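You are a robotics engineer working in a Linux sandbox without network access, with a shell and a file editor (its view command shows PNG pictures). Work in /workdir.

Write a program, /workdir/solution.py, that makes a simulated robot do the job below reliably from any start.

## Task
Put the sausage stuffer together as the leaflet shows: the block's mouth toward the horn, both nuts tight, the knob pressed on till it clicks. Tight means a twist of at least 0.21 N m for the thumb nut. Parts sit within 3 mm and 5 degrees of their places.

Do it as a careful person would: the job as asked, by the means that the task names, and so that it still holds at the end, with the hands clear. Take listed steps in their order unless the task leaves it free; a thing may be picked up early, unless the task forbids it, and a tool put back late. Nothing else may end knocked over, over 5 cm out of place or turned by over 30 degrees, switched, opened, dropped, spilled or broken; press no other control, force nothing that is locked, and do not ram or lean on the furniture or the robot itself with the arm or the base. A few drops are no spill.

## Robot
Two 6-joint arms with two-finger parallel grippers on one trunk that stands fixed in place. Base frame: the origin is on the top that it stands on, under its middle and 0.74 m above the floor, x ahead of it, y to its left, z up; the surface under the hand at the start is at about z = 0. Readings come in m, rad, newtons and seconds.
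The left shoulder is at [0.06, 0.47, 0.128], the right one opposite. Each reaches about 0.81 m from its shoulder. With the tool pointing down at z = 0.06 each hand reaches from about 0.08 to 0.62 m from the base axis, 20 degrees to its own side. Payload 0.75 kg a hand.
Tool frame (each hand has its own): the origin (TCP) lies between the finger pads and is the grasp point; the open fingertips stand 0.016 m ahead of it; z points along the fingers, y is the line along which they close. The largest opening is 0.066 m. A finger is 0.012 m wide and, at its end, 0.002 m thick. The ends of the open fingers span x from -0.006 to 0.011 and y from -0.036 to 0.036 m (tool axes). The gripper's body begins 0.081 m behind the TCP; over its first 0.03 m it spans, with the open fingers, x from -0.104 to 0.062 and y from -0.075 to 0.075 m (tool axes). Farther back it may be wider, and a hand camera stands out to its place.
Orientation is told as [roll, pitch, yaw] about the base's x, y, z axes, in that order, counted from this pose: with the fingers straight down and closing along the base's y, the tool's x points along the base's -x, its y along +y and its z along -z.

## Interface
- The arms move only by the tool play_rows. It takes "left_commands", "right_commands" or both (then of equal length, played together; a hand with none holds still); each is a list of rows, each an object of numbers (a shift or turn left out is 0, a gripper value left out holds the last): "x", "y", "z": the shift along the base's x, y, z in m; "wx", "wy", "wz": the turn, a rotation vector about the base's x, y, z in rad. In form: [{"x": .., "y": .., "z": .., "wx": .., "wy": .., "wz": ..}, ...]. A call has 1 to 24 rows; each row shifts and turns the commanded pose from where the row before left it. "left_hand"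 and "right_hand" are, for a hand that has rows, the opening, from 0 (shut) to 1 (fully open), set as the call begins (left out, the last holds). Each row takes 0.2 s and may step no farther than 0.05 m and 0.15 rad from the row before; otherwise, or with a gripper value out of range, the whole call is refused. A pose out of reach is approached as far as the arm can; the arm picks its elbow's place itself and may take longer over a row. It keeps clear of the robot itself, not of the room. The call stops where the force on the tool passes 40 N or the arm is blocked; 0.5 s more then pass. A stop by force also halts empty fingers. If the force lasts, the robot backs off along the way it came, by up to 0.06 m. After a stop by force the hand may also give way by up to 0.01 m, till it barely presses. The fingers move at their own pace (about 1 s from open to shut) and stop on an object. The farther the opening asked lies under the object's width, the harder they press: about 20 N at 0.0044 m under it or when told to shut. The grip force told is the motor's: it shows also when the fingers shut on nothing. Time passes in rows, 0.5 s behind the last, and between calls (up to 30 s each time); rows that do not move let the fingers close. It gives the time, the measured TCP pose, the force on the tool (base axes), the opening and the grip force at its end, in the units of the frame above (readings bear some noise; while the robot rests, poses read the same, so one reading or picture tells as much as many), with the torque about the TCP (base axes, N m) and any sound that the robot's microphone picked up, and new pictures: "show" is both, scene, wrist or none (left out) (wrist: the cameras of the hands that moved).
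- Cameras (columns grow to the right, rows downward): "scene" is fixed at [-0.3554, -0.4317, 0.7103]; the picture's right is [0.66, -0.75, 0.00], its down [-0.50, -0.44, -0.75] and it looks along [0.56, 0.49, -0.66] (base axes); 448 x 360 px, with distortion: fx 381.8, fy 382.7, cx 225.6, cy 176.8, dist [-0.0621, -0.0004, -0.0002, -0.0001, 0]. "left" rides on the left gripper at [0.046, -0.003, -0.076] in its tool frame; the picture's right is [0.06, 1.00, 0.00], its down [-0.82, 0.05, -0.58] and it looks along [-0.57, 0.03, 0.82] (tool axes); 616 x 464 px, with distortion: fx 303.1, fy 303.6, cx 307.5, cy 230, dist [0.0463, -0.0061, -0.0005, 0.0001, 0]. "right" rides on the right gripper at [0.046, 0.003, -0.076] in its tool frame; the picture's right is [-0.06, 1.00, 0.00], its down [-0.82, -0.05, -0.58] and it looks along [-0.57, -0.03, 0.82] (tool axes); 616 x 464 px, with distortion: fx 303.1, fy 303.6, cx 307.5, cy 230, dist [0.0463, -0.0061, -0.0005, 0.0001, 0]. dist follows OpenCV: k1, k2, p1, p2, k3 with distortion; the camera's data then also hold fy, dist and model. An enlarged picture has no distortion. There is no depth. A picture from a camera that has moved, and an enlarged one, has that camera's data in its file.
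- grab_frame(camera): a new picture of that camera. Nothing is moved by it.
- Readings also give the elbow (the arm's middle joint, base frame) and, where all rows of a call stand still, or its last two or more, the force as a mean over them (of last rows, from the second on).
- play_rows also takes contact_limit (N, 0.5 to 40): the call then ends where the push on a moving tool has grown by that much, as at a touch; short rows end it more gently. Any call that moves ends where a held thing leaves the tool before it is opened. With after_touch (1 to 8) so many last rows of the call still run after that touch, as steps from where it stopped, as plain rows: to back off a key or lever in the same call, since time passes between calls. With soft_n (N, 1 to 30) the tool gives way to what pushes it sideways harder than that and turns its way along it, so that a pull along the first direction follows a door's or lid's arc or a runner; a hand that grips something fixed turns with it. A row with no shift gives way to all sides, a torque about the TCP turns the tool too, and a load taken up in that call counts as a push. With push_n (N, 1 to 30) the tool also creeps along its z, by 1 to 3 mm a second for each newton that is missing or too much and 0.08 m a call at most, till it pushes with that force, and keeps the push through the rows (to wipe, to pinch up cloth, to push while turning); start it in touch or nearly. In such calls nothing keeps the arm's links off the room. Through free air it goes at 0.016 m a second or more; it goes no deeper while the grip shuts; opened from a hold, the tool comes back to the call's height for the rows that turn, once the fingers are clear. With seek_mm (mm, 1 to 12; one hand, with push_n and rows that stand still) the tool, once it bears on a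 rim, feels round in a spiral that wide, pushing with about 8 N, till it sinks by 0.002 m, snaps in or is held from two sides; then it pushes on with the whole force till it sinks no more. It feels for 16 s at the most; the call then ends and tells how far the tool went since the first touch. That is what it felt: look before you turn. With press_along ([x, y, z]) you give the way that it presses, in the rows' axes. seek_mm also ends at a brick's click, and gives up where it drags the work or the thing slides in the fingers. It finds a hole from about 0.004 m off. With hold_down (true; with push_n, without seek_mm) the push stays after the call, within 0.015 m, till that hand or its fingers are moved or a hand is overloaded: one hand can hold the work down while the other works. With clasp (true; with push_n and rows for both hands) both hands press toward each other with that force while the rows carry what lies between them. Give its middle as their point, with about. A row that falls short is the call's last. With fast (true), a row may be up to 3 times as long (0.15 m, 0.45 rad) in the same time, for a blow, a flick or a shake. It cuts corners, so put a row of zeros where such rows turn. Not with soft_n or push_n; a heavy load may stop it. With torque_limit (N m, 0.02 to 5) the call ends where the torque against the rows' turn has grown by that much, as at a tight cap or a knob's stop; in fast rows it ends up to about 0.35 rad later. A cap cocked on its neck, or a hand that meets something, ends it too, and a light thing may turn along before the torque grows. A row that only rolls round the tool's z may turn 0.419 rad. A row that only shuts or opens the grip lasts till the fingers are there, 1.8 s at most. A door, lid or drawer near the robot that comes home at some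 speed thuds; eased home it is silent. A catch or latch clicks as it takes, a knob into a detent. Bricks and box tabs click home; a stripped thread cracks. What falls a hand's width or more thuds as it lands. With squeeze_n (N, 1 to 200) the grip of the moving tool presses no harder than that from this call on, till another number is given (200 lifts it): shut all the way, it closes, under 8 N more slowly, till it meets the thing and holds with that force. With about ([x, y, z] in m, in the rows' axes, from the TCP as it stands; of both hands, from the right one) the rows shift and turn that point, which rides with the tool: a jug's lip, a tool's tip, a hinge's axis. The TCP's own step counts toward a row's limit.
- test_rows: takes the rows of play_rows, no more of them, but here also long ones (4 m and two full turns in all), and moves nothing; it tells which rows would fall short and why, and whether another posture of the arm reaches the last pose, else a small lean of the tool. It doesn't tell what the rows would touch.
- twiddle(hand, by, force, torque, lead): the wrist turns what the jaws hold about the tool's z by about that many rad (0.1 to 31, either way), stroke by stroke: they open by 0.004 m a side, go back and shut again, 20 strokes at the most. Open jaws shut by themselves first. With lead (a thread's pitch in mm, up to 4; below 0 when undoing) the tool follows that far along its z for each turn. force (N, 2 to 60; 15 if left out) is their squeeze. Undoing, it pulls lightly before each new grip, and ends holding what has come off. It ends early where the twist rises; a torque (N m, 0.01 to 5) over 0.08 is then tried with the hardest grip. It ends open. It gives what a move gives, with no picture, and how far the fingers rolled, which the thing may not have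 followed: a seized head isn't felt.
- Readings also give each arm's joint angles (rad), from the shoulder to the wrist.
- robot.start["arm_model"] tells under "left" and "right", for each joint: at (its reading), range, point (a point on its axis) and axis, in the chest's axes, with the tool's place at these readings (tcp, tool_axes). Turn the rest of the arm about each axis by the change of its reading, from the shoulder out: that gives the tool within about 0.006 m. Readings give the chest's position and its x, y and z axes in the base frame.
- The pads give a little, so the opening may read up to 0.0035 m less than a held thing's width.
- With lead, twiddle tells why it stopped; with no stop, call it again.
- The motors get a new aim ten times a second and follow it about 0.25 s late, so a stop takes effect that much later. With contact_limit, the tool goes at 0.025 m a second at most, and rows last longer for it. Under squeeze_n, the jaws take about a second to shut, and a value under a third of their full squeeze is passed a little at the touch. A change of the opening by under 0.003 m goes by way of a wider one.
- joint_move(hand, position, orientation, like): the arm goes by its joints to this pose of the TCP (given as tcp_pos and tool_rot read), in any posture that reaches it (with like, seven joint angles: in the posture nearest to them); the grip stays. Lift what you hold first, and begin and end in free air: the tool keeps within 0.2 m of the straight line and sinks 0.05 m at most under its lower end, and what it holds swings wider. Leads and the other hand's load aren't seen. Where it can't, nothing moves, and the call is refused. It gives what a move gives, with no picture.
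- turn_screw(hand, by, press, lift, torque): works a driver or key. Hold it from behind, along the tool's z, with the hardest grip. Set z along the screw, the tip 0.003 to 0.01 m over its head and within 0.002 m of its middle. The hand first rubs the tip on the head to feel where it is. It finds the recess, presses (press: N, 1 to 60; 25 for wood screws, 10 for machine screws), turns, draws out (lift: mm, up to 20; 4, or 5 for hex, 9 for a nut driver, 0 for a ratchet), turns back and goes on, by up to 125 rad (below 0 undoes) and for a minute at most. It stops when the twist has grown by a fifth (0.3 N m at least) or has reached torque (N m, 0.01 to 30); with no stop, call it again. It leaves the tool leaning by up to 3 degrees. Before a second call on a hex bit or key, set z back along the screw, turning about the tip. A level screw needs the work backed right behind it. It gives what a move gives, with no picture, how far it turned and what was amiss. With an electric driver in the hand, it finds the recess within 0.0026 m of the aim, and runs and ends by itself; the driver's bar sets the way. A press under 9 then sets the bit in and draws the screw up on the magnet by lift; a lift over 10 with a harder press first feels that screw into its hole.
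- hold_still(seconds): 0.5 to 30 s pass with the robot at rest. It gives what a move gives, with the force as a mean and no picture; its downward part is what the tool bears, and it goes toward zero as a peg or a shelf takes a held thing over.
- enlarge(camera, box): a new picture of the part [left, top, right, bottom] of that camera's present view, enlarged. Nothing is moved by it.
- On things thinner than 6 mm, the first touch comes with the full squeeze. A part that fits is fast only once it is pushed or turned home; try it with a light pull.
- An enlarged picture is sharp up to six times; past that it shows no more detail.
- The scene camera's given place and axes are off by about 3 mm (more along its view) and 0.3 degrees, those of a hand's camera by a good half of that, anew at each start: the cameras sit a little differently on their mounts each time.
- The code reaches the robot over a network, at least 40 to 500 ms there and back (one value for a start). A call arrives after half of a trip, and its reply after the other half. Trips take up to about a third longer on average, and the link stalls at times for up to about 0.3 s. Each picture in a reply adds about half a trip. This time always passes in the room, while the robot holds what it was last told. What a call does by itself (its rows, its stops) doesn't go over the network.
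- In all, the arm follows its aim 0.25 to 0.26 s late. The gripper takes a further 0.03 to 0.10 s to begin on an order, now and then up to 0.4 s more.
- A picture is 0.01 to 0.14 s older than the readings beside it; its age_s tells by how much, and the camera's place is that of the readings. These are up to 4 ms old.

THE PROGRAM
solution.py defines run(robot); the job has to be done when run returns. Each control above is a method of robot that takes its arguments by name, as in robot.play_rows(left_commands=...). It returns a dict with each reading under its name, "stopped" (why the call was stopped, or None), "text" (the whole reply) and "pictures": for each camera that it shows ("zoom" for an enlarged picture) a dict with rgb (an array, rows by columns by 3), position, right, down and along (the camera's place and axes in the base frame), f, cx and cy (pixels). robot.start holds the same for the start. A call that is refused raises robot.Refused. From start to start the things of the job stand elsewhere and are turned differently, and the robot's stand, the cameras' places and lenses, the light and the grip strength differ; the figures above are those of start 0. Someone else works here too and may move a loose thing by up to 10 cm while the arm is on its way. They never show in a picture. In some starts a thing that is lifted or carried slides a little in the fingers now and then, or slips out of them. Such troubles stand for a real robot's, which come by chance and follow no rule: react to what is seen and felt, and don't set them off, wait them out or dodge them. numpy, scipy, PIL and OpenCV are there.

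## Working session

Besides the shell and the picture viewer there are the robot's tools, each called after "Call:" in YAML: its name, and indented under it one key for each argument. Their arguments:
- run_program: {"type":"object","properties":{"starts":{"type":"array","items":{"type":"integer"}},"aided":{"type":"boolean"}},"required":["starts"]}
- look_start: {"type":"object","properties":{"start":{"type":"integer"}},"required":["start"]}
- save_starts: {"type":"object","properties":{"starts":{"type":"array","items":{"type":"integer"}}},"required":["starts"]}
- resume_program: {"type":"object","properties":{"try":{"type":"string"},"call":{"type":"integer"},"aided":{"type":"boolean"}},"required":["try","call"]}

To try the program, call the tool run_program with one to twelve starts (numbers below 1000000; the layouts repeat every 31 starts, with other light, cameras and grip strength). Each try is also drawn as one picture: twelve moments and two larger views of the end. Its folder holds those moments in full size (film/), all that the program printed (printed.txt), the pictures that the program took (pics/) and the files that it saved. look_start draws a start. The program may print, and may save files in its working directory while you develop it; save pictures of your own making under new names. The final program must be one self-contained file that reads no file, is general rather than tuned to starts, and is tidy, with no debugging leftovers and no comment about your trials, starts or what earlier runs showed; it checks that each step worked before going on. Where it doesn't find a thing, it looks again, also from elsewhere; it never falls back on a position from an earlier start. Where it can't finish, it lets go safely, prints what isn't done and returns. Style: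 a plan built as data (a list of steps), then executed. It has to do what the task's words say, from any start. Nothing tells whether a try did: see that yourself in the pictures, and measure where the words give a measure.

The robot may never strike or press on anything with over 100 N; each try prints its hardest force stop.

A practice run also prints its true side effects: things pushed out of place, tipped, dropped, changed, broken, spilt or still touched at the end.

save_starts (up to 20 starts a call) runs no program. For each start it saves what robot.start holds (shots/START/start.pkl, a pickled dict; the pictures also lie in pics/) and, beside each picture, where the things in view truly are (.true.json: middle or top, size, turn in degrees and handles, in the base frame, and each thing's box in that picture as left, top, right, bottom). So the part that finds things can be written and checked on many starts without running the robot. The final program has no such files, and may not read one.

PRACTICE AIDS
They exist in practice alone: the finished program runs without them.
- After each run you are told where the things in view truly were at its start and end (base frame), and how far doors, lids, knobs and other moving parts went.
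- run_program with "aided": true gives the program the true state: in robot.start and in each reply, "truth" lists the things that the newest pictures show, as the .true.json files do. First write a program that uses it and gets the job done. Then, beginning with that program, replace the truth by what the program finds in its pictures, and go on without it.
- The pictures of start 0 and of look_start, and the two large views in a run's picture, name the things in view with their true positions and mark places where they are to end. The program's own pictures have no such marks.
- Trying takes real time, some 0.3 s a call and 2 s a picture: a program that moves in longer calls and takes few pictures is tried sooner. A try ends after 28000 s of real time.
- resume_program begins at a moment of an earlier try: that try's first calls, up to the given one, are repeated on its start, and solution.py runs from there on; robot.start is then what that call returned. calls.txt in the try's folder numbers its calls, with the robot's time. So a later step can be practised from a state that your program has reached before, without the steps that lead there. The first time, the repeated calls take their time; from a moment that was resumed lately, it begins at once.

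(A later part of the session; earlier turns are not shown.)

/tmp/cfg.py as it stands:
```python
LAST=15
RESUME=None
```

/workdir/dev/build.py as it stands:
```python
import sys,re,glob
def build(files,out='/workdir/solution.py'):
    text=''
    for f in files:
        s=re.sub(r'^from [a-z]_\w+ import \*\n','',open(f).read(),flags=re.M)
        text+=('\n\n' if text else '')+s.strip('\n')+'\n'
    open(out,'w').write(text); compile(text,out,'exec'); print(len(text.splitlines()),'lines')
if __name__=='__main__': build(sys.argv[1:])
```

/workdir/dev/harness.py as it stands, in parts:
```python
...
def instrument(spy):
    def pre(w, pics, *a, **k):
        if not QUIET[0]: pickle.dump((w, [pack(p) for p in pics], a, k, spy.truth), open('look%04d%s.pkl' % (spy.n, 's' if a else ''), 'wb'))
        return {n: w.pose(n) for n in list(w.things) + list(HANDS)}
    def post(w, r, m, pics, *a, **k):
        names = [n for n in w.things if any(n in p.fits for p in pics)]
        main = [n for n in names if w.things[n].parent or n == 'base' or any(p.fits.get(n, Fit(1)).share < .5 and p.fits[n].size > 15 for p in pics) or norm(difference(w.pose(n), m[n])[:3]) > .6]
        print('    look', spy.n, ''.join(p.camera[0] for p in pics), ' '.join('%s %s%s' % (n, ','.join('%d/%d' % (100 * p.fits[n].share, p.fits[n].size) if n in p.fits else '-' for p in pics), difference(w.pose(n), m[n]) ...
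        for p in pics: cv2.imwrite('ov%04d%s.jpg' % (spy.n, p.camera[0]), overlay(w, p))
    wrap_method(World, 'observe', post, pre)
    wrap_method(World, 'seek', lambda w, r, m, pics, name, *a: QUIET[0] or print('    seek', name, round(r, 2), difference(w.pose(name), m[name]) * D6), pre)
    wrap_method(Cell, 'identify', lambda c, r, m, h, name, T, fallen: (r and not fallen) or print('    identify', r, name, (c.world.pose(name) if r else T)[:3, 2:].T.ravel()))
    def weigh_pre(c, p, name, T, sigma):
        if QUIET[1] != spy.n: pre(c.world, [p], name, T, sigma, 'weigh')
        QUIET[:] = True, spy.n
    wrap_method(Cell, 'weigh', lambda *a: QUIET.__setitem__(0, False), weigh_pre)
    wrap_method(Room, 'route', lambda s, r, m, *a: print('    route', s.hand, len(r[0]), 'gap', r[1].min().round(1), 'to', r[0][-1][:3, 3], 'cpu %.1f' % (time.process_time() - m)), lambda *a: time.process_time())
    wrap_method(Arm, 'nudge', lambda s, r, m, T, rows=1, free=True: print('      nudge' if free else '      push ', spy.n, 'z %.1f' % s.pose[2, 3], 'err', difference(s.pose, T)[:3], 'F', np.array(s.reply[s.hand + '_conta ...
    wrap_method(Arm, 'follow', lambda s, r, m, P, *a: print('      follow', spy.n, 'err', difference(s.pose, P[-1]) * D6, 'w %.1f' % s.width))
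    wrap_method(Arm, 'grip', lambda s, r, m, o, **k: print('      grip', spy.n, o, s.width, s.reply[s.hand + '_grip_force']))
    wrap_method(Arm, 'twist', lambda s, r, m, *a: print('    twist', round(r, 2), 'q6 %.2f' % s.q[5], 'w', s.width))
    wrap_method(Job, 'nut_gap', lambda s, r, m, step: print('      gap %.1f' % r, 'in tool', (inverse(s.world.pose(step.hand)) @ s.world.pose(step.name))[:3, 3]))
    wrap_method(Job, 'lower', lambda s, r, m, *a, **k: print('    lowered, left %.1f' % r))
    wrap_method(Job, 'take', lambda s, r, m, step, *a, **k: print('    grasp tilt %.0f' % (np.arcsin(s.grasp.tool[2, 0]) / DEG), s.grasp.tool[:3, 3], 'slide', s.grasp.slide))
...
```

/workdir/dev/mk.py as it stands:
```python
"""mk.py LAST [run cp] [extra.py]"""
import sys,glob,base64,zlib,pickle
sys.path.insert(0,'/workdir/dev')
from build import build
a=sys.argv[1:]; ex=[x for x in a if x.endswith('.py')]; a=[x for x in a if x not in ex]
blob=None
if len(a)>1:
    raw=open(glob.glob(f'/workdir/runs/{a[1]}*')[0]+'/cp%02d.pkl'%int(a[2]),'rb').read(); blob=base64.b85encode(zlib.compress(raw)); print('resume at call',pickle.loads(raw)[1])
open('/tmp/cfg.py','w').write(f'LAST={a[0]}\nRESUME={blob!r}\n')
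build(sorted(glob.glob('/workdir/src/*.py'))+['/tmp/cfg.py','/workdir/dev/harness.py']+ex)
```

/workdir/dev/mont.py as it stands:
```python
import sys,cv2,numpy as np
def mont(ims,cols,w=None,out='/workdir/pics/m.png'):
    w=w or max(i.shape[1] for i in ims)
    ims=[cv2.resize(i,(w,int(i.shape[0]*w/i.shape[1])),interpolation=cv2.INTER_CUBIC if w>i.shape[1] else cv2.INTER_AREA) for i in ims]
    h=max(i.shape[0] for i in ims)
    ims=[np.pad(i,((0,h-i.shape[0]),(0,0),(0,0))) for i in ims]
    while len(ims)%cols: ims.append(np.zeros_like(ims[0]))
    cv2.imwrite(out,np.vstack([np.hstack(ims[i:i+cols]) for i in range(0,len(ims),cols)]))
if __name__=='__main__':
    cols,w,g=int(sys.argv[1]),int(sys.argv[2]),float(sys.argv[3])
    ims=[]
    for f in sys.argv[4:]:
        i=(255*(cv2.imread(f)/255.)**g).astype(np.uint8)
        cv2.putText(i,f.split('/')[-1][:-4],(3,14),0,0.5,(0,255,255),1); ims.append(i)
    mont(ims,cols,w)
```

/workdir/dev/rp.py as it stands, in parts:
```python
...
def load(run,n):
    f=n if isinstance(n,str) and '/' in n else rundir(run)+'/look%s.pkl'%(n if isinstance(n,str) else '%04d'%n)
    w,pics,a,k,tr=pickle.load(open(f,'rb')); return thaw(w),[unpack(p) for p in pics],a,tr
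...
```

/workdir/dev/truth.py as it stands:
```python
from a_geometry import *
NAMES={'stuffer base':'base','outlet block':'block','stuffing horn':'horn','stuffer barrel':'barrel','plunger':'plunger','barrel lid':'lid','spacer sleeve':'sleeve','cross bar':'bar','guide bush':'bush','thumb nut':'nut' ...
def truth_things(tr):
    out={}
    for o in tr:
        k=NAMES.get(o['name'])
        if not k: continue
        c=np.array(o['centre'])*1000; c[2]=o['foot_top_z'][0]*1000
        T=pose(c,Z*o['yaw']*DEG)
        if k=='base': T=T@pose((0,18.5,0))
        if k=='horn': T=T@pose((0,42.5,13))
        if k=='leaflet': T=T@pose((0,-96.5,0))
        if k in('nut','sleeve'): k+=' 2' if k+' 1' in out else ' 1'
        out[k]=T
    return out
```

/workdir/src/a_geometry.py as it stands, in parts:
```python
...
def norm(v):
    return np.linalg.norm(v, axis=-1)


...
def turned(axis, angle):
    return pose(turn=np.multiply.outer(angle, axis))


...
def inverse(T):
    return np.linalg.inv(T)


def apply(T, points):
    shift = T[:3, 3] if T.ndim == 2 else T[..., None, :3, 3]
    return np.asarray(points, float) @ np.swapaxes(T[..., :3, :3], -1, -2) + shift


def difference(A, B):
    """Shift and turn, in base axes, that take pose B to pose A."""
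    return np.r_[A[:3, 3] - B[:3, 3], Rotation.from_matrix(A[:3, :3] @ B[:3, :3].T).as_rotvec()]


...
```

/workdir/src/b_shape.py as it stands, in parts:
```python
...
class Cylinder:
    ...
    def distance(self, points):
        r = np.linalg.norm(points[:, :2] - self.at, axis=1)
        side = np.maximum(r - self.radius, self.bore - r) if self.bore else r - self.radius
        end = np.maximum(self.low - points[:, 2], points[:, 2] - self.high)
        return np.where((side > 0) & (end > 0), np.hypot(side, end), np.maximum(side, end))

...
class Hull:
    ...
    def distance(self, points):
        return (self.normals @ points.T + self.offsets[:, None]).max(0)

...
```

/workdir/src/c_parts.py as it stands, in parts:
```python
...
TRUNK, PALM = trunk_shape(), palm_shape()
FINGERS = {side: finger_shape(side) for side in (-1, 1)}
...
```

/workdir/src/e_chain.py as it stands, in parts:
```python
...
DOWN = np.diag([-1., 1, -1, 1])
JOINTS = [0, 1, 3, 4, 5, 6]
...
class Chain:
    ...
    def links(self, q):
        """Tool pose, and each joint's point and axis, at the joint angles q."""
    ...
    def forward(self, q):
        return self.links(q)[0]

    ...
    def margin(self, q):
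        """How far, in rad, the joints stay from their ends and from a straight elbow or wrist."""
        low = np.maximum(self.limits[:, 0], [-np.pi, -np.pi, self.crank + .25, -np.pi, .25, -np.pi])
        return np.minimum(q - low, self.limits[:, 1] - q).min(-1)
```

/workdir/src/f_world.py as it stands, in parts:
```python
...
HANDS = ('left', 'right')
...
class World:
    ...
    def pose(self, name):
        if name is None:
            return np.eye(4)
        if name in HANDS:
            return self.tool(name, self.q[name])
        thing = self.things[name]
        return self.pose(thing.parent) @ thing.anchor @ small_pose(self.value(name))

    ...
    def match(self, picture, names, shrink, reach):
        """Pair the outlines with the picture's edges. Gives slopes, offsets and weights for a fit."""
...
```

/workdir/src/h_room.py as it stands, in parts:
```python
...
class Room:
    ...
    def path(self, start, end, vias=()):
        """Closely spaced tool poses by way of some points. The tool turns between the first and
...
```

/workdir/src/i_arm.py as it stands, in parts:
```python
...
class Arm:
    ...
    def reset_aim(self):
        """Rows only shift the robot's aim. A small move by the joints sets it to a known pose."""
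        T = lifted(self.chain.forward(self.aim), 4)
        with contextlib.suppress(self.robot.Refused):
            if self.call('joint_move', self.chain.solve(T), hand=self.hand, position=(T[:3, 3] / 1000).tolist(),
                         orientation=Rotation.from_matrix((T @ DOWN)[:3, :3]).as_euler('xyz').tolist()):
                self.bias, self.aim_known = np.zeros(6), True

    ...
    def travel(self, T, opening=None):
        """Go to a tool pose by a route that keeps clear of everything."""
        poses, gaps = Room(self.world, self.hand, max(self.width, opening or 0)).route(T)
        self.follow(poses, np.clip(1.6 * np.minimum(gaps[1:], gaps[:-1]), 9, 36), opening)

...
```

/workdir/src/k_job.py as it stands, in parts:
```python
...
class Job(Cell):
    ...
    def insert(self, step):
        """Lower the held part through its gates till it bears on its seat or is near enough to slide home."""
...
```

```bash
cd /workdir; cat dev/rp.py; for s in 1 2 6 7 10 11 12 13 14 15; do echo -n "$s: "; awk '/CHECKPOINT 0 /,/CHECKPOINT 1 /' runs/018_start$s/printed.txt | grep -E "lowered|grasp tilt" | sed -E 's/^ +//; s/lowered, left//' | tr '\n' ' '; echo; done
```

```text
import sys,os; sys.path[:0]=['/workdir/src','/workdir/dev']
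os.environ['OMP_NUM_THREADS']=os.environ['OPENBLAS_NUM_THREADS']='1'
import glob,pickle,json,time,copy
exec('from %s import *'%os.path.basename(sorted(glob.glob('/workdir/src/*.py'))[-1])[:-3])
from truth import truth_things
np.set_printoptions(linewidth=200,suppress=True,formatter={'float':lambda v:'%.1f'%v})
D6=np.array([1,1,1,1/DEG,1/DEG,1/DEG])
def blank(cls,d):
    o=cls.__new__(cls); o.__dict__.update(d); return o
def thaw(world):
    w=blank(World,dict(world)); w.chains={h:blank(Chain,c) for h,c in w.chains.items()}
    w.things={n:blank(Thing,dict(t,shape=SHAPES[t['kind']])) for n,t in w.things.items()}; return w
def unpack(d):
    p=blank(Picture,d); p.rgb=cv2.imdecode(p.png,1).astype(np.float32); p.fields={}; p.fits={}; return p
def rundir(run): return sorted(glob.glob(f'/workdir/runs/{run}*'))[0]
def load(run,n):
    f=n if isinstance(n,str) and '/' in n else rundir(run)+'/look%s.pkl'%(n if isinstance(n,str) else '%04d'%n)
    w,pics,a,k,tr=pickle.load(open(f,'rb')); return thaw(w),[unpack(p) for p in pics],a,tr
def start_truth(s): return truth_things(json.load(open(f'/workdir/shots/{s}/pics/000_scene.true.json'))['things'])
def overlay(w,pic,gamma=.75,z=1):
    im=(255*(pic.rgb[:,:,::-1]/255)**gamma).astype(np.uint8).copy(); h=pic.camera
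    im=cv2.resize(im,None,fx=z,fy=z,interpolation=cv2.INTER_CUBIC)
    seen=w.outline(pic,w.bodies()+w.fingers('left')+w.fingers('right'),w.screens(h)+w.bodies())
    for u in seen.pixel: cv2.circle(im,tuple(np.round(((u+.5)*z-.5)*16).astype(int)),10,(0,255,0),-1,cv2.LINE_AA,4)
    return im
def show(ims,cols=2,width=616):
    ims=[cv2.resize(i,(width,int(width*.753))) for i in ims]
    while len(ims)%cols: ims.append(0*ims[0])
    cv2.imwrite('/workdir/pics/m.png',np.vstack([np.hstack(ims[i:i+cols]) for i in range(0,len(ims),cols)]))
def fits(pics): return ' '.join('%s %s'%(n,','.join('%d/%d'%(100*p.fits[n].share,p.fits[n].size) if n in p.fits else '-' for p in pics)) for n in dict.fromkeys(n for p in pics for n in p.fits))
1: grasp tilt -30 [0.0 10.4 35.2] slide 0  0.9  1.1  2.9  2.6 
2: grasp tilt -30 [0.0 10.4 35.2] slide 0  1.0  1.4  0.6  2.9 
6: grasp tilt 35 [-0.0 -16.2 31.5] slide 0  0.3  0.7  0.4  2.8 
7: grasp tilt -25 [0.0 9.5 35.3] slide 0  0.4  0.2  2.7  3.0 
10: grasp tilt -30 [0.0 10.4 35.2] slide 0  -1.4  1.1  0.3  3.6 
11: grasp tilt 35 [-0.0 -16.2 31.5] slide 0  -1.2  -0.4  3.1  2.9  7.7  1.9 
12: grasp tilt -30 [0.0 10.4 35.2] slide 0  1.6  2.0  3.6  3.0  3.3 
13: grasp tilt 30 [-0.0 -15.6 32.2] slide 0  0.3  0.2  0.1  3.4 
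14: grasp tilt -25 [0.0 9.5 35.3] slide 0  0.2  1.0  1.2  2.8 
15: grasp tilt 40 [-0.0 -16.7 30.7] slide 0  -0.8  0.5  1.2  4.0 
```

```bash
cd /workdir; rm -f pics/m.png; python3 dev/mont.py 2 700 0.7 runs/018_start8/ov0049r.jpg runs/018_start8/ov0067r.jpg runs/018_start8/ov0067s.jpg runs/018_start9/ov0101r.jpg; ls pics/m.png
```

```text
pics/m.png
```

View /workdir/pics/m.png

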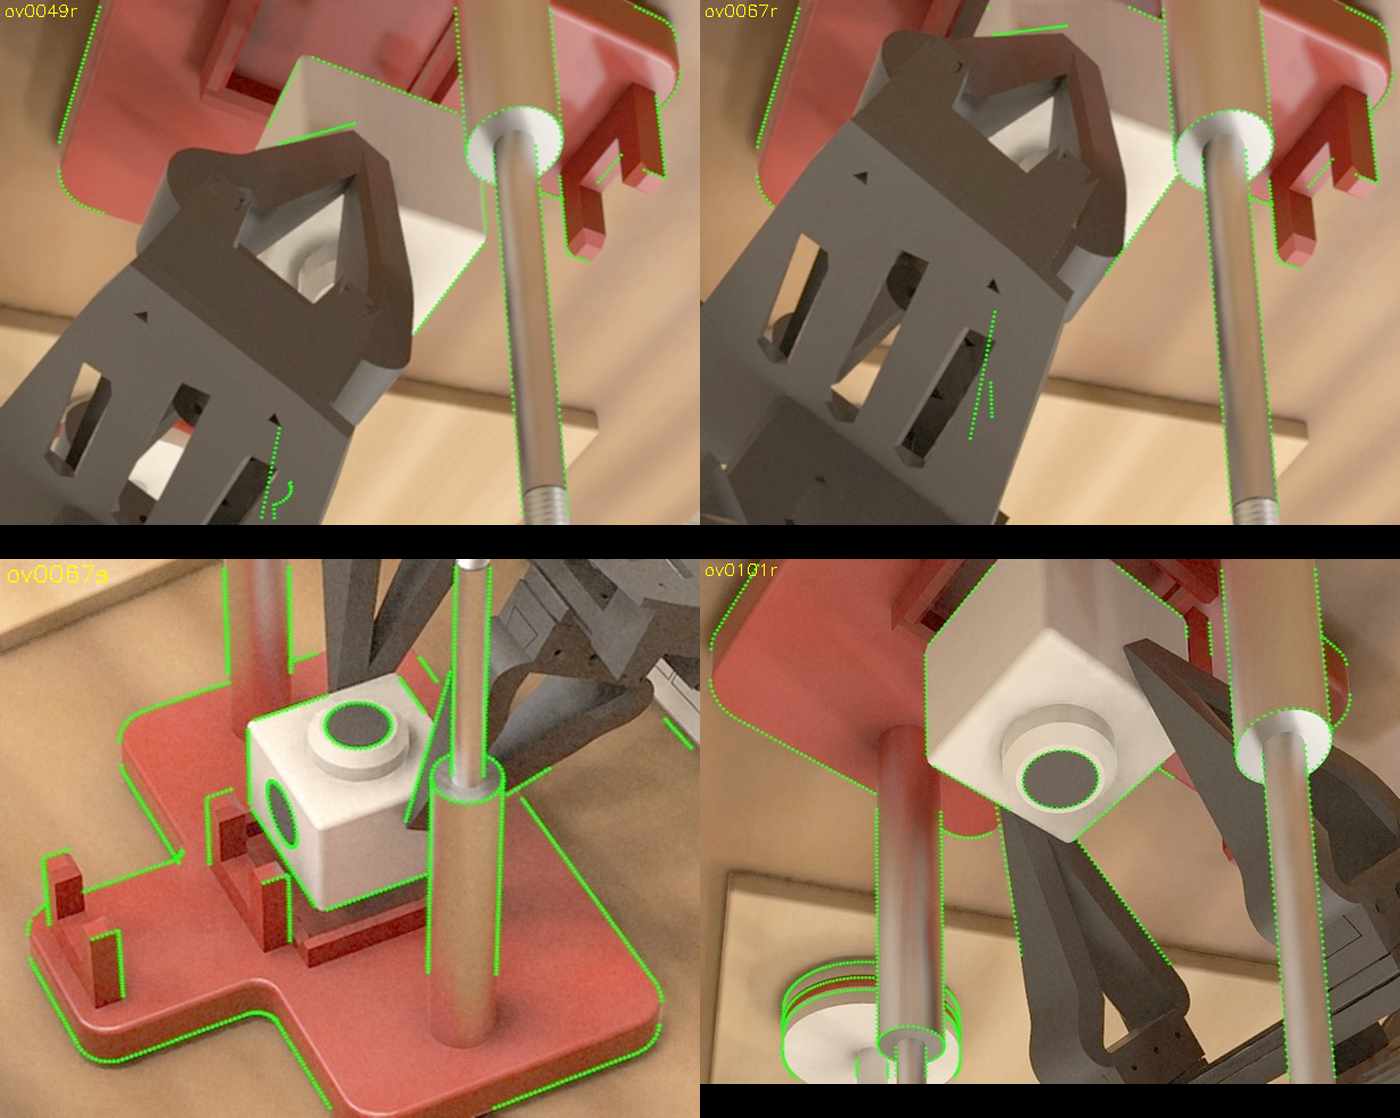

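```bash
cd /workdir; grep -E "slipped|no longer where|left the|leaves|thud|missed|not seen in" runs/*/printed.txt | cut -c1-230; ls runs | wc -l; ls runs/018_start8 | grep -v -E "^(ov|look|cp)"; 
```

```text
runs/009_start0/printed.txt:FAILED 129 Trouble('the barrel is no longer where it was')
runs/011_start1/printed.txt:      ! 44 play_rows ['stopped in row 10 (left hand): the held thing left the tool; the commanded pose is now the measured one'] 
runs/011_start1/printed.txt:FAILED 44 Trouble('the left hand was stopped: stopped in row 10 (left hand): the held thing left the tool; the commanded pose is now the measured one')
runs/011_start9/printed.txt:FAILED 36 Trouble('the block is no longer where it was')
runs/018_start1/printed.txt:the sleeve 2 is no longer where it was
runs/018_start1/printed.txt:the sleeve 2 is no longer where it was
runs/018_start1/printed.txt:the sleeve 2 is no longer where it was
runs/018_start11/printed.txt:the fingers missed the lid
runs/018_start11/printed.txt:the fingers missed the lid
runs/018_start11/printed.txt:the fingers missed the lid
runs/018_start11/printed.txt:the fingers missed the lid
runs/018_start8/printed.txt:      ! 301 play_rows ['stopped in row 1 (left hand): the held thing left the tool; the commanded pose is now the measured one'] 
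runs/018_start8/printed.txt:the lid has slipped out of the fingers
37
calls.txt
film
film.png
log.pkl
pics
printed.txt
solution.py
```

```bash
cd /workdir; python3 - <<'E'
import re,glob
import numpy as np
# large seeks (slides in fingers / moved things)
for f in sorted(glob.glob('runs/01[28]_*/printed.txt')):
    n=0;step=''
    for l in open(f):
        m=re.search(r'(look|nudge|push|follow|grip) +(\d+)',l)
        if m: n=int(m.group(2))
        if l.startswith('STEP'): step=l.strip()
        m=re.match(r' +seek (.*) ([\d.]+) \[(.*)\]',l)
        if m:
            v=np.array(m.group(3).split(),float)
            if np.linalg.norm(v[:3])>5 or np.linalg.norm(v[3:])>5: print(f.split('/')[1],step,n,l.strip())
E
```

```text
018_start1 STEP 1 fit horn 82 seek horn 0.86 [-0.3 -0.1 3.0 6.8 -0.3 0.0]
018_start1 STEP 1 fit horn 85 seek horn 0.72 [1.1 -0.1 -2.7 -2.3 6.5 -0.0]
018_start11 STEP 1 fit horn 89 seek horn 0.85 [0.4 -0.6 2.0 6.2 -0.3 -0.9]
018_start11 STEP 1 fit horn 92 seek horn 0.69 [-0.5 0.9 -1.3 -0.7 6.4 1.2]
018_start12 STEP 1 fit horn 90 seek horn 0.84 [0.3 -0.4 1.8 5.5 -0.6 -0.4]
018_start12 STEP 1 fit horn 93 seek horn 0.68 [0.4 0.1 -1.4 -1.7 4.7 0.6]
018_start12 STEP 6 fit sleeve 2 266 seek sleeve 2 0.8 [-4.6 -1.1 -3.9 -2.1 3.2 0.0]
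018_start2 STEP 1 fit horn 84 seek horn 0.84 [-0.7 -0.4 1.3 5.1 -0.2 0.3]
```

```bash
cd /workdir; python3 - <<'E'
import re,glob,collections
import numpy as np
S=collections.defaultdict(list)
for f in sorted(glob.glob('runs/018_*/printed.txt')):
    for l in open(f):
        if l.strip().startswith('wide'):
            for n,a,b in re.findall(r'([a-z]+)(?: \d)? (\d+)/(\d+)',l): 
                if int(b)>=10: S[n].append((int(a),int(b)))
for n,v in S.items():
    v=np.array(v); print(n,len(v),'share pct 0,2,10,50',np.percentile(v[:,0],[0,2,10,50]),'size',np.percentile(v[:,1],[10,50,90]))
E
sed -n 1,12p runs/011_start9/calls.txt | cut -c1-200; grep -B12 FAILED runs/009_start0/printed.txt | cut -c1-220; grep -B8 FAILED runs/011_start9/printed.txt | cut -c1-220
```

```text
bush 55 share pct 0,2,10,50 [28.   62.24 66.   86.  ] size [15. 21. 26.]
barrel 23 share pct 0,2,10,50 [30.   33.52 40.   48.  ] size [20.6 42.  59.8]
plunger 34 share pct 0,2,10,50 [34.   39.28 52.3  61.  ] size [21.9 49.5 62.4]
sleeve 106 share pct 0,2,10,50 [57.  72.2 76.5 82. ] size [14. 15. 18.]
horn 11 share pct 0,2,10,50 [23.  23.2 24.  31. ] size [26. 31. 36.]
knob 110 share pct 0,2,10,50 [75. 77. 79. 84.] size [12. 19. 24.]
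nut 210 share pct 0,2,10,50 [64. 84. 86. 95.] size [11. 14. 16.]
bar 80 share pct 0,2,10,50 [81.  83.9 90.9 94. ] size [46.8 56.  66. ]
base 146 share pct 0,2,10,50 [57.  61.9 64.  69. ] size [ 50.   69.5 100.5]
lid 43 share pct 0,2,10,50 [74. 74. 78. 84.] size [14.4 32.  36. ]
1 1.0 s joint_move
2 1.9 s joint_move
3 11.4 s play_rows
4 12.4 s play_rows
5 12.6 s grab_frame
6 17.5 s play_rows
7 17.7 s grab_frame
8 22.5 s play_rows
9 22.7 s grab_frame
10 26.1 s play_rows
11 26.3 s grab_frame
12 28.7 s enlarge
      grip 121 29 29.4 0.0
      follow 122 err [-0.7 -2.5 -6.6 -0.6 0.1 0.0] w 29.4
    seek horn 0.81 [-0.2 -0.4 -0.2 -0.0 -0.1 -0.1]
    look 125 rls base 91/113,82/120,93/204 block 98/76,58/55,46/46 horn 79/131,79/6,79/97
  placed horn [-0.6 -23.4 34.3]
CHECKPOINT 2 call 125 t 166.3 cpu 47
STEP 2 fit barrel
    route right 65 gap 15.2 to [269.0 -122.7 270.5] cpu 0.2
      follow 127 err [1.4 2.9 8.6 -1.6 2.1 1.4] w 66.0
    route left 35 gap 22.0 to [172.3 306.8 149.4] cpu 0.0
      follow 128 err [1.1 -1.4 2.9 0.3 0.0 0.3] w 23.9
    look 129 l base 57/34 barrel 36/298 plunger 46/167 lid 45/37
FAILED 129 Trouble('the barrel is no longer where it was')
CHECKPOINT 0 call 33 t 54.0 cpu 28
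STEP 0 fit block
    route right 42 gap 22.0 to [248.1 -134.5 269.4] cpu 0.0
      follow 34 err [-0.5 -0.5 -0.7 -0.2 -0.1 -0.2] w 66.0
    route left 37 gap 11.5 to [71.0 173.7 65.4] cpu 0.1
      follow 35 err [-0.9 1.2 1.4 0.1 -0.0 0.2] w 63.0
    seek block 0.01 [0.0 0.0 0.0 0.0 0.0 0.0]
    look 36 l base 5/20 block 1/173 barrel 27/20 plunger 34/82
FAILED 36 Trouble('the block is no longer where it was')
```

```bash
cd /workdir; python3 - <<'E'
import sys; sys.path.insert(0,'dev')
from rp import *
L=pickle.load(open('runs/018_start14/log.pkl','rb'))
np.set_printoptions(formatter={'float':lambda v:'%.3f'%v})
for n,name,k,r in L:
    if 429<=n<=438 and 'time' in r:
        rows=k.get('right_commands',[])
        s=np.sum([[x.get(c,0) for c in ('x','y','z','wx','wy','wz')] for x in rows],0)
        print(n,name,len(rows),s,k.get('right_hand'),'t',r['time'],'\n   pos',r['right_tcp_pos'],'q',r['right_joint angles'],'w',r['right_grip_width'],'F',r['right_contact_force'],'T',r['right_torque'])
E
```

```text
430 play_rows 1 [0.002 0.001 -0.002 -0.007 0.009 -0.006] None t 558.7 
   pos [0.1935, -0.0568, 0.2068] q [1.223, 0.257, 0.0, 1.306, 0.077, 1.58, -2.794] w 0.0504 F [-1.2, -3.9, -0.2] T [0.0, -0.07, 0.0]
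431 play_rows 1 [-0.002 -0.001 0.003 0.006 -0.007 -0.000] None t 559.5 
   pos [0.1932, -0.0578, 0.2068] q [1.223, 0.257, 0.0, 1.304, 0.077, 1.583, -2.794] w 0.0504 F [-1.2, -4.1, -4.3] T [0.28, -0.19, -0.05]
432 play_rows 1 [0.000 0.000 0.000 0.000 0.000 0.000] 0.0 t 560.7 
   pos [0.1929, -0.0575, 0.2069] q [1.223, 0.257, 0.0, 1.304, 0.077, 1.583, -2.794] w 0.0309 F [2.6, 6.5, 1.2] T [-0.24, 0.24, 0.0]
433 play_rows 24 [0.000 0.000 -0.000 -0.221 0.171 -3.346] None t 566.0 
   pos [0.1939, -0.0565, 0.2064] q [1.222, 0.257, 0.0, 1.306, 0.079, 1.576, 0.552] w 0.0309 F [0.5, 2.7, 0.2] T [0.14, -0.09, 0.06]
434 play_rows 16 [0.000 0.000 0.000 -0.148 0.114 -2.230] None t 568.6 
   pos [0.1944, -0.0573, 0.2063] q [1.22, 0.257, 0.0, 1.306, 0.077, 1.578, 1.595] w 0.0307 F [-2.5, -5.1, 0.1] T [0.14, -0.16, -0.17]
435 play_rows 1 [0.000 0.000 0.000 0.000 0.000 0.000] None t 569.4 
   pos [0.1944, -0.0572, 0.2063] q [1.22, 0.257, 0.0, 1.306, 0.079, 1.578, 1.59] w 0.0307 F [-2.3, -5.3, 0.0] T [0.21, -0.18, -0.14]
436 play_rows 1 [0.000 0.000 0.000 0.000 0.000 0.000] 0.7575757575757576 t 570.4 
   pos [0.1944, -0.0573, 0.2064] q [1.22, 0.257, 0.0, 1.306, 0.079, 1.58, 1.576] w 0.0499 F [-3.2, -7.4, -4.2] T [0.29, -0.21, -0.06]
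437 play_rows 11 [-0.000 0.000 -0.000 0.288 -0.229 4.379] None t 573.1 
   pos [0.2267, -0.0668, 0.2032] q [1.154, 0.257, 0.0, 1.316, 0.054, 1.557, -2.78] w 0.0486 F [8.7, -2.6, -4.5] T [0.0, -0.24, -0.32]
```

```bash
cd /workdir; rm -f pics/m.png; python3 dev/mont.py 3 560 0.7 runs/018_start14/ov0429{r,l,s}.jpg runs/018_start14/ov0440{r,l,s}.jpg; ls pics/m.png
```

```text
pics/m.png
```

View /workdir/pics/m.png

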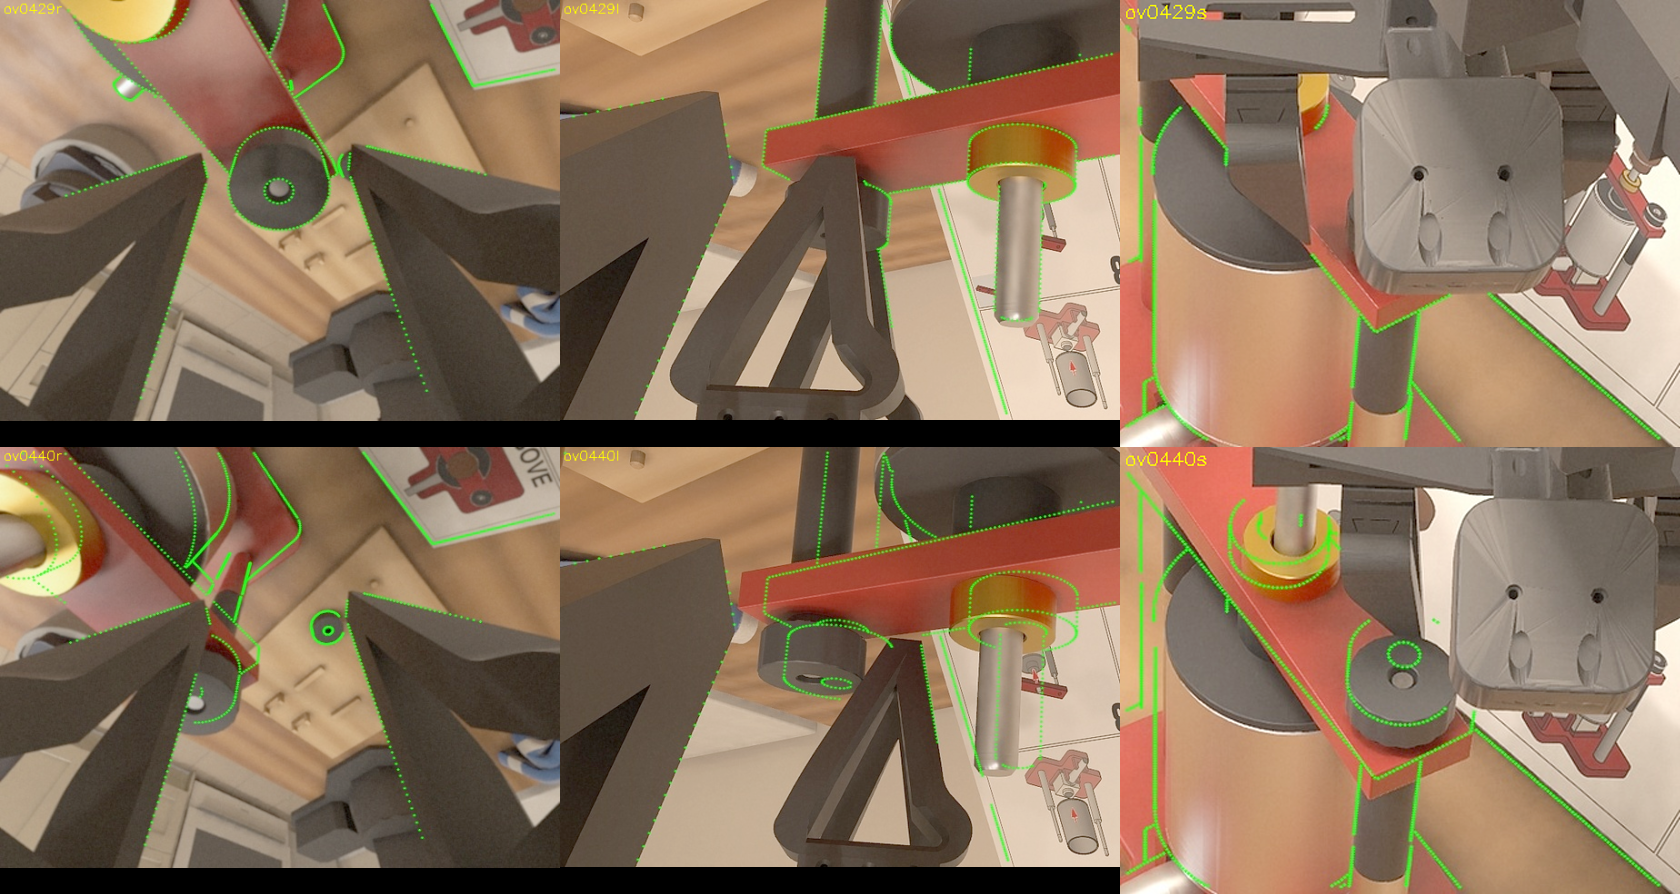

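```bash
cd /workdir; cat > dev/x_probe.py <<'E'
def run(robot):
    job = Job(robot); w = job.world; w.floor = 10
    rng = np.random.default_rng(1); out = []
    for hand in HANDS:
        arm = job.arms[hand]; ch = arm.chain; s = np.sign(ch.shoulder[1])
        arm.travel(pose((260, 400 * s, 300)) @ DOWN); arm.reset_aim()
        for i in range(260):
            while True:
                q = np.r_[arm.q[0] + rng.uniform(-.6, .6), rng.uniform(-1.2, .3), rng.uniform(2.2, 3.0), rng.normal() * .6, rng.uniform(.3, 2.1), rng.uniform(-3, 3)]
                T = ch.forward(q)
                if ch.margin(q) > .05 and 8 < T[2, 3] < 200 and T[2, 2] < -.55 and norm((T[:3, 3] - ch.shoulder)[:2]) > 115: break
            mid = q.copy(); mid[1:3] = arm.q[1:3]; mid[4] = min(q[4], 1.)
            qs = np.vstack([np.linspace(arm.aim, mid, 7), np.linspace(mid, q, 7)[1:]])
            P = ch.forward(qs)
            steps = [difference(b, a) / [1000, 1000, 1000, 1, 1, 1] for a, b in zip(P, P[1:])]
            try: r = robot.test_rows(**{hand + '_commands': [dict(zip(('x', 'y', 'z', 'wx', 'wy', 'wz'), st.tolist())) for st in steps]})
            except robot.Refused as e: r = dict(text='REFUSED ' + str(e))
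            out.append((hand, q, r))
    pickle.dump(out, open('probe.pkl', 'wb'))
    for t in list(dict.fromkeys(o[2]['text'] for o in out))[:5]: print(t[:500])
E
python3 dev/mk.py 0 dev/x_probe.py
```

```text
2137 lines
```

Call:
run_program:
  starts: [11]
  aided: true

```text
start 11: the program ran to its end; ended at 257 s after 524 calls; force stops 0; side effects: none; picture: runs/019_start11/film.png
truly, at the start (base frame, m): stuffer base middle [0.203, 0.007, 0.1], turned -83.0 degrees; outlet block middle [0.075, 0.215, 0.031], turned 0.0 degrees; stuffing horn middle [0.054, -0.226, 0.027], turned -2.0 degrees; stuffer barrel middle [0.202, 0.325, 0.06], turned -90.0 degrees; plunger middle [0.202, 0.215, 0.098], turned -90.0 degrees; barrel lid middle [0.08, 0.325, 0.023], turned -90.0 degrees; spacer sleeve middle [0.234, -0.164, 0.04], turned -92.0 degrees; spacer sleeve middle [0.231, -0.229, 0.04], turned -92.0 degrees; cross bar middle [0.11, -0.234, 0.024], turned -92.0 degrees; guide bush middle [0.228, -0.299, 0.021], turned -92.0 degrees; thumb nut middle [0.174, -0.162, 0.019], turned 88.0 degrees; thumb nut middle [0.171, -0.227, 0.019], turned 88.0 degrees; palm knob middle [0.166, -0.297, 0.031], turned 88.0 degrees; sausage stuffer leaflet middle [0.414, 0.039, 0.133], turned -90.0 degrees; fittings board middle [0.146, -0.236, 0.014], turned -92.0 degrees; barrel board middle [0.14, 0.27, 0.005], turned -90.0 degrees
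truly, at the end (base frame, m): stuffer base middle [0.203, 0.007, 0.1], turned -83.0 degrees; outlet block middle [0.075, 0.215, 0.031], turned 0.0 degrees; stuffing horn middle [0.054, -0.226, 0.027], turned -2.0 degrees; stuffer barrel middle [0.202, 0.325, 0.06], turned -90.0 degrees; plunger middle [0.202, 0.215, 0.098], turned -90.0 degrees; barrel lid middle [0.08, 0.325, 0.023], turned -90.0 degrees; spacer sleeve middle [0.234, -0.164, 0.04], turned -92.0 degrees; spacer sleeve middle [0.231, -0.229, 0.04], turned -92.0 degrees; cross bar middle [0.11, -0.234, 0.024], turned -92.0 degrees; guide bush middle [0.228, -0.299, 0.021], turned -92.0 degrees; thumb nut middle [0.174, -0.162, 0.019], turned 88.0 degrees; thumb nut middle [0.171, -0.227, 0.019], turned 88.0 degrees; palm knob middle [0.166, -0.297, 0.031], turned 88.0 degrees; blue dish cloth middle [0.331, -0.522, 0.019], its own corners [[0.221, -0.568, 0.006], [0.315, -0.485, 0.001], [0.454, -0.451, 0.001], [0.329, -0.576, 0.001]], 34% lying open; red napkin middle [0.351, 0.56, 0.013], its own corners [[0.419, 0.544, 0.001], [0.426, 0.624, 0.011], [0.249, 0.539, 0.001], [0.358, 0.46, 0.002]], 35% lying open; barrel board middle [0.14, 0.27, 0.005], turned -90.0 degrees
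every row is in reach
left hand would fall short: row 12 (row 12: the arm would meet the robot's body; short by 0.015 m and 0.017 rad; no clear posture reaches the last pose from here)
left hand would fall short: row 12 (row 12: the arm would meet the robot's body; short by 0.045 m and 0.14 rad; no clear posture reaches the last pose from here)
left hand would fall short: row 12 (row 12: the arm would meet the robot's body; short by 0.017 m and 0.052 rad; no clear posture reaches the last pose from here; it does with the tool turned by [-0.087, 0.227, 0.105] rad about the base axes)
left hand would fall short: row 12 (row 12: the arm would meet the robot's body; short by 0.045 m and 0.157 rad; no clear posture reaches the last pose from here; it does with the tool turned by [-0.506, 0.14, 0.017] rad about the base axes)
```

```bash
cd /workdir; cat > /tmp/an.py <<'E'
import sys; sys.path.insert(0,'dev')
from rp import *
import re
out=pickle.load(open('runs/019_start11/probe.pkl','rb'))
st=pickle.load(open('shots/11/start.pkl','rb')); w=World(st)
print(w.chains['left'].limits.tolist(), w.chains['left'].offsets, out[0][2].keys())
R=[]
for hand,q,r in out:
    ch=w.chains[hand]; t=r['text']
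    bad='body' in t and '12' in t.split('(')[0]
    ok='every row' in t
    if not (bad or ok): continue
    T,J,A=ch.links(q)
    pts=apply(T,np.vstack([PALM.skin]+[FINGERS[s].skin+s*33*Y for s in (-1,1)]))
    U=pose(ch.shoulder)@turned(ch.axes[0],q[0])@turned(Y,q[1])
    loc=apply(inverse(U),pts); d=norm(loc-np.clip(loc[:,2],0,300)[:,None]*Z); i=d.argmin()
    rel=pts-ch.shoulder*[1,1,0]
    dt=TRUNK.distance(pts); j=dt.argmin()
    m=re.search(r'short by ([\d.]+) m',t)
    R.append((bad,d[i],dt[j],float(m.group(1))*1000 if m else 0,*loc[i],*apply(inverse(T),pts[i]),q[2],norm(rel[j,:2]),rel[j,2], 'no clear' in t))
R=np.array(R); print(len(R),R[:,0].sum())
for lo,hi in zip([0,10,20,25,30,35,40,50,60,80],[10,20,25,30,35,40,50,60,80,999]):
    print(lo,hi,[ '%d/%d'%(R[(R[:,1]>=lo)&(R[:,1]<hi)&(R[:,2]>=a)&(R[:,2]<b),0].sum(),((R[:,1]>=lo)&(R[:,1]<hi)&(R[:,2]>=a)&(R[:,2]<b)).sum()) for a,b in ((-99,-10),(-10,0),(0,10),(10,20),(20,40),(40,999))])
print(R[(R[:,0]==1)&(R[:,2]>5)&(R[:,1]>25)][:30])
ch=w.chains['left']
for q in ([1.5,-.66,2.72,0,1.08,.76],[1.5,-.66,2.72,0,1.08,0]):
    q=np.array(q);T=ch.forward(q);pts=apply(T,PALM.skin);U=pose(ch.shoulder)@turned(ch.axes[0],q[0])@turned(Y,q[1]);loc=apply(inverse(U),pts)
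    print(T[:3,3],norm(loc-np.clip(loc[:,2],0,300)[:,None]*Z).min(),TRUNK.distance(pts).min())
E
python3 /tmp/an.py; grep -m3 -B3 -A3 "robot's body" runs/018_start11/printed.txt | cut -c1-330 | head -12
```

```text
[[-3.05433, 3.05433], [-1.81514, 1.22173], [0.03491, 3.10669], [-3.05433, 3.05433], [-1.8326, 2.19911], [-3.05433, 3.05433]] [array([60.0, 470.2, 128.0]), array([0.0, 0.0, 0.0]), array([59.5, -0.0, 300.1]), array([0.0, 0.0, 0.0]), array([0.0, 0.0, 300.0]), array([0.0, 0.0, 0.0])] dict_keys(['stopped', 'text', 'every row is in reach', 'truth', 'pictures'])
520 120.0
0 10 ['16/16', '0/0', '0/0', '0/0', '0/0', '0/0']
10 20 ['2/2', '0/0', '0/0', '0/0', '0/0', '0/0']
20 25 ['7/7', '1/1', '0/0', '0/0', '0/0', '0/0']
25 30 ['6/6', '0/0', '0/0', '0/0', '0/0', '0/0']
30 35 ['4/4', '0/0', '0/0', '0/0', '0/0', '0/0']
35 40 ['7/8', '1/1', '1/1', '0/0', '0/0', '0/0']
40 50 ['10/10', '0/0', '0/2', '0/0', '0/0', '0/0']
50 60 ['12/16', '1/4', '0/0', '0/0', '0/0', '0/0']
60 80 ['10/11', '14/24', '6/23', '1/4', '0/2', '0/0']
80 999 ['0/0', '1/1', '4/7', '10/38', '6/60', '0/272']
[[1.0 109.4 14.5 17.0 98.2 -6.5 -47.8 -17.0 75.0 -80.0 2.6 119.0 15.6 1.0]
 [1.0 93.1 6.4 47.0 78.7 29.8 -39.7 21.0 -75.0 -98.0 2.7 110.1 15.7 1.0]
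 [1.0 81.2 9.8 35.0 74.8 -8.3 -30.6 21.0 -57.0 -30.5 2.5 79.9 113.6 1.0]
 [1.0 91.6 20.9 6.0 78.8 36.2 -29.6 -17.0 -75.0 -68.0 2.6 91.0 117.2 1.0]
 [1.0 85.3 12.4 8.0 64.5 -55.7 0.4 -104.0 -24.0 -134.3 2.7 82.6 149.3 1.0]
 [1.0 94.1 22.1 5.0 92.9 -11.0 -9.9 30.0 -30.0 -175.0 2.9 87.0 164.3 1.0]
 [1.0 92.3 12.3 34.0 52.8 10.4 -75.0 8.3 -75.0 -98.0 2.9 82.3 86.0 1.0]
 [1.0 83.8 13.4 25.0 70.3 41.4 -19.2 21.0 -75.0 -68.0 2.6 83.4 119.5 1.0]
 [1.0 114.8 31.2 7.0 96.2 60.9 -14.9 21.0 75.0 -68.0 2.6 133.8 23.6 1.0]
 [1.0 91.2 17.0 12.0 34.8 39.7 -74.4 8.3 -75.0 -98.0 2.9 87.0 100.3 1.0]
 [1.0 90.1 13.8 11.0 49.6 57.3 -48.7 62.0 6.0 -93.0 2.9 83.9 92.5 1.0]
 [1.0 83.9 13.2 27.0 60.9 25.6 -51.7 -90.9 24.0 -148.0 2.9 83.2 117.4 1.0]
 [1.0 101.5 22.9 14.0 100.3 1.5 -15.2 30.0 -30.0 -166.7 2.8 124.8 23.8 1.0]
 [1.0 81.0 8.6 36.0 71.9 4.8 -37.0 -17.0 -75.0 -98.0 2.7 78.7 91.1 1.0]
 [1.0 76.2 10.4 13.0 74.9 12.0 -6.9 -16.7 30.0 -183.3 3.0 80.3 93.0 1.0]
 [1.0 92.0 12.1 37.0 89.6 17.9 -11.3 30.0 -30.0 -175.0 2.9 82.0 77.7 1.0]
 [1.0 83.9 12.2 19.0 82.2 -16.9 1.1 30.0 -30.0 -183.3 2.9 80.0 157.2 1.0]
 [1.0 88.8 18.9 5.0 78.2 8.1 -41.4 8.3 -75.0 -98.0 2.7 88.7 132.2 1.0]
 [1.0 102.6 30.0 9.0 89.0 11.3 -49.7 21.0 -75.0 -98.0 2.7 99.8 97.1 1.0]
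 [1.0 79.7 8.1 33.0 58.9 53.7 -1.3 -17.0 -75.0 -98.0 2.8 78.0 82.0 1.0]
 [1.0 98.0 22.1 11.0 62.7 26.6 -70.5 -17.0 75.0 -98.0 2.8 92.1 94.5 1.0]
 [1.0 79.3 6.2 9.0 37.2 16.9 -67.9 -17.0 -75.0 -98.0 2.9 76.1 105.7 1.0]]
[69.1 342.4 60.9] 73.01637026344632 2.830923794453723
[69.1 342.4 60.9] 66.28885937731197 -4.0939475132028775
      follow 177 err [0.3 -1.1 0.5 -0.3 -0.2 0.0] w 52.2
    seek lid 0.86 [-0.5 1.0 -0.0 -0.0 0.0 -0.0]
    look 178 l base 70/65 block 19/5 barrel 97/13
      ! 179 play_rows ["left hand out of reach, approached as far as the arm can: row 2 (row 2: the arm would meet the robot's body; short by 0.003 m and 0.0 rad)"] None
      follow 179 err [0.1 0.7 20.3 -0.1 -0.2 0.2] w 52.2
    seek lid 0.82 [-0.3 0.0 -0.1 -0.0 -0.0 -0.0]
    look 180 l base 77/53 barrel 99/7
      ! 181 play_rows ["left hand out of reach, approached as far as the arm can: row 1 (row 1: the arm would meet the robot's body; short by 0.009 m and 0.0 rad)"] None
      nudge 181 z 60.4 err [0.3 1.1 19.5] F [-0.1 -0.8 5.6] w 52.2
      ! 182 play_rows ["left hand out of reach, approached as far as the arm can: row 1 (row 1: the arm would meet the robot's body; short by 0.008 m and 0.0 rad)"] None
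      nudge 182 z 60.1 err [0.3 1.3 19.2] F [-1.1 -0.8 4.9] w 52.2
      ! 183 play_rows ["left hand out of reach, approached as far as the arm can: row 1 (row 1: the arm would meet the robot's body; short by 0.008 m and 0.0 rad)"] None
```

```bash
cd /workdir; cat > /tmp/an.py <<'E'
import sys; sys.path.insert(0,'dev')
from rp import *
import re
from scipy.optimize import differential_evolution
out=pickle.load(open('runs/019_start11/probe.pkl','rb'))
st=pickle.load(open('shots/11/start.pkl','rb')); w=World(st)
D=[]
for hand,q,r in out:
    t=r['text']; bad='body' in t and '12' in t.split('(')[0]; ok='every row' in t
    if bad or ok: D.append((hand,q,bad))
n0=len(D)
for d in sorted(glob.glob('runs/018_*')):
    L=pickle.load(open(d+'/log.pkl','rb'))
    qs=np.array([np.array(r['left_joint angles'])[JOINTS] for n,name,k,r in L if 'time' in r])
    T=w.chains['left'].forward(qs); rr=norm((T[:,:3,3]-w.chains['left'].shoulder)[:,:2])+T[:,2,3]
    D.append(('left',qs[rr.argmin()],d.endswith('11')))
P=[];B=[]
for hand,q,bad in D:
    ch=w.chains[hand]; T=ch.forward(q)
    pts=apply(turned(ch.axes[0],-q[0])@pose(-ch.shoulder)@T,np.vstack([PALM.skin]+[FINGERS[s].skin+s*33*Y for s in (-1,1)]))
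    P.append(pts);B.append(bad)
P=np.array(P);B=np.array(B)
keep=norm(P[...,:2]).min(1)<150; keep[n0:]=True
idx=np.argsort(norm(P[...,:2]),1)[:,:400]; P=np.take_along_axis(P,idx[...,None],1)[keep];B=B[keep]
r=norm(P[...,:2]); z=P[...,2]+128
def dist(p):
    a=np.hypot(np.maximum(r-p[0],0),np.maximum(z-p[1],0)).min(1)
    b=np.hypot(np.maximum(r-p[2],0),np.maximum(z-p[3],0)).min(1)
    return np.minimum(a,b)-25
def loss(p): return np.logaddexp(0,np.where(B,1,-1)*dist(p)/3).sum()
res=differential_evolution(loss,[(30,90),(80,180),(70,130),(-20,30)],seed=0,maxiter=25,popsize=8)
d=dist(res.x); print(res.x,res.fun,'bad:',np.sort(d[B])[-14:],'ok:',np.sort(d[~B])[:14]); print(d[-12:],B[-12:])
for hand,q,bad in D[n0:]:
    T=w.chains[hand].forward(q); print((q*100).round(),T[:3,3],T[:3,2]*100,bad)
E
python3 /tmp/an.py; grep -A1 -h "STEP 4" runs/018_start1/printed.txt | head -1; for d in runs/018_*; do awk '/STEP 4 /,/STEP 5 /' $d/printed.txt | grep "grasp tilt" | head -1; done
```

```text
[46.9 116.1 103.1 30.0] 98.09645615524248 bad: [6.1 6.8 8.1 8.3 8.4 8.7 8.7 8.8 10.7 10.9 11.4 12.9 15.1 19.3] ok: [-17.1 -15.1 -12.0 -11.4 -8.0 -6.6 -5.8 -4.9 -4.0 -3.7 -3.6 -3.0 -2.6 -2.0]
[12.3 15.6 -2.7 16.6 18.2 19.3 13.8 14.7 1.9 17.6 13.5 21.7] [False False  True False False False False False False False False False]
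[142.0 -50.0 271.0 -1.0 95.0 -5.0] [83.9 327.2 41.4] [0.8 2.2 -100.0] False
[144.0 -49.0 270.0 0.0 94.0 7.0] [78.2 322.1 41.2] [-0.5 0.8 -100.0] False
[150.0 -65.0 273.0 -1.0 98.0 74.0] [71.9 326.7 58.3] [1.2 -8.0 -99.7] True
[143.0 -48.0 270.0 -7.0 95.0 9.0] [92.9 325.5 40.7] [5.3 3.9 -99.8] False
[145.0 -54.0 274.0 2.0 84.0 -14.0] [76.6 310.3 40.7] [-0.0 -10.4 -99.5] False
[149.0 -50.0 270.0 -4.0 91.0 -9.0] [79.3 315.6 42.2] [3.4 -2.2 -99.9] False
[144.0 -50.0 271.0 0.0 94.0 -9.0] [79.2 324.2 40.9] [-0.3 1.2 -100.0] False
[143.0 -50.0 270.0 -3.0 95.0 4.0] [85.1 325.0 42.3] [1.9 1.9 -100.0] False
[139.0 -51.0 272.0 2.0 97.0 8.0] [81.3 332.3 41.1] [-2.4 3.5 -99.9] False
[145.0 -48.0 270.0 -3.0 94.0 6.0] [83.1 321.3 40.7] [2.5 1.6 -100.0] False
[140.0 -49.0 271.0 -5.0 95.0 8.0] [91.5 328.1 40.9] [3.4 3.2 -99.9] False
[150.0 -48.0 270.0 -6.0 89.0 -6.0] [79.4 312.7 40.4] [4.5 -2.5 -99.9] False
STEP 4 fit lid
    grasp tilt 0 [-0.0 -3.0 31.0] slide 0
    grasp tilt 0 [0.8 -2.9 31.0] slide 0
    grasp tilt 0 [0.8 -2.9 31.0] slide 0
    grasp tilt -5 [-0.0 -2.1 31.2] slide 0
    grasp tilt 0 [-0.0 -3.0 31.0] slide 0
    grasp tilt 0 [-0.0 -3.0 31.0] slide 0
    grasp tilt 0 [0.8 -2.9 31.0] slide 0
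    grasp tilt 0 [0.8 -2.9 31.0] slide 0
    grasp tilt 0 [0.8 -2.9 31.0] slide 0
    grasp tilt 0 [0.8 -2.9 31.0] slide 0
    grasp tilt 0 [-0.0 -3.0 31.0] slide 0
```

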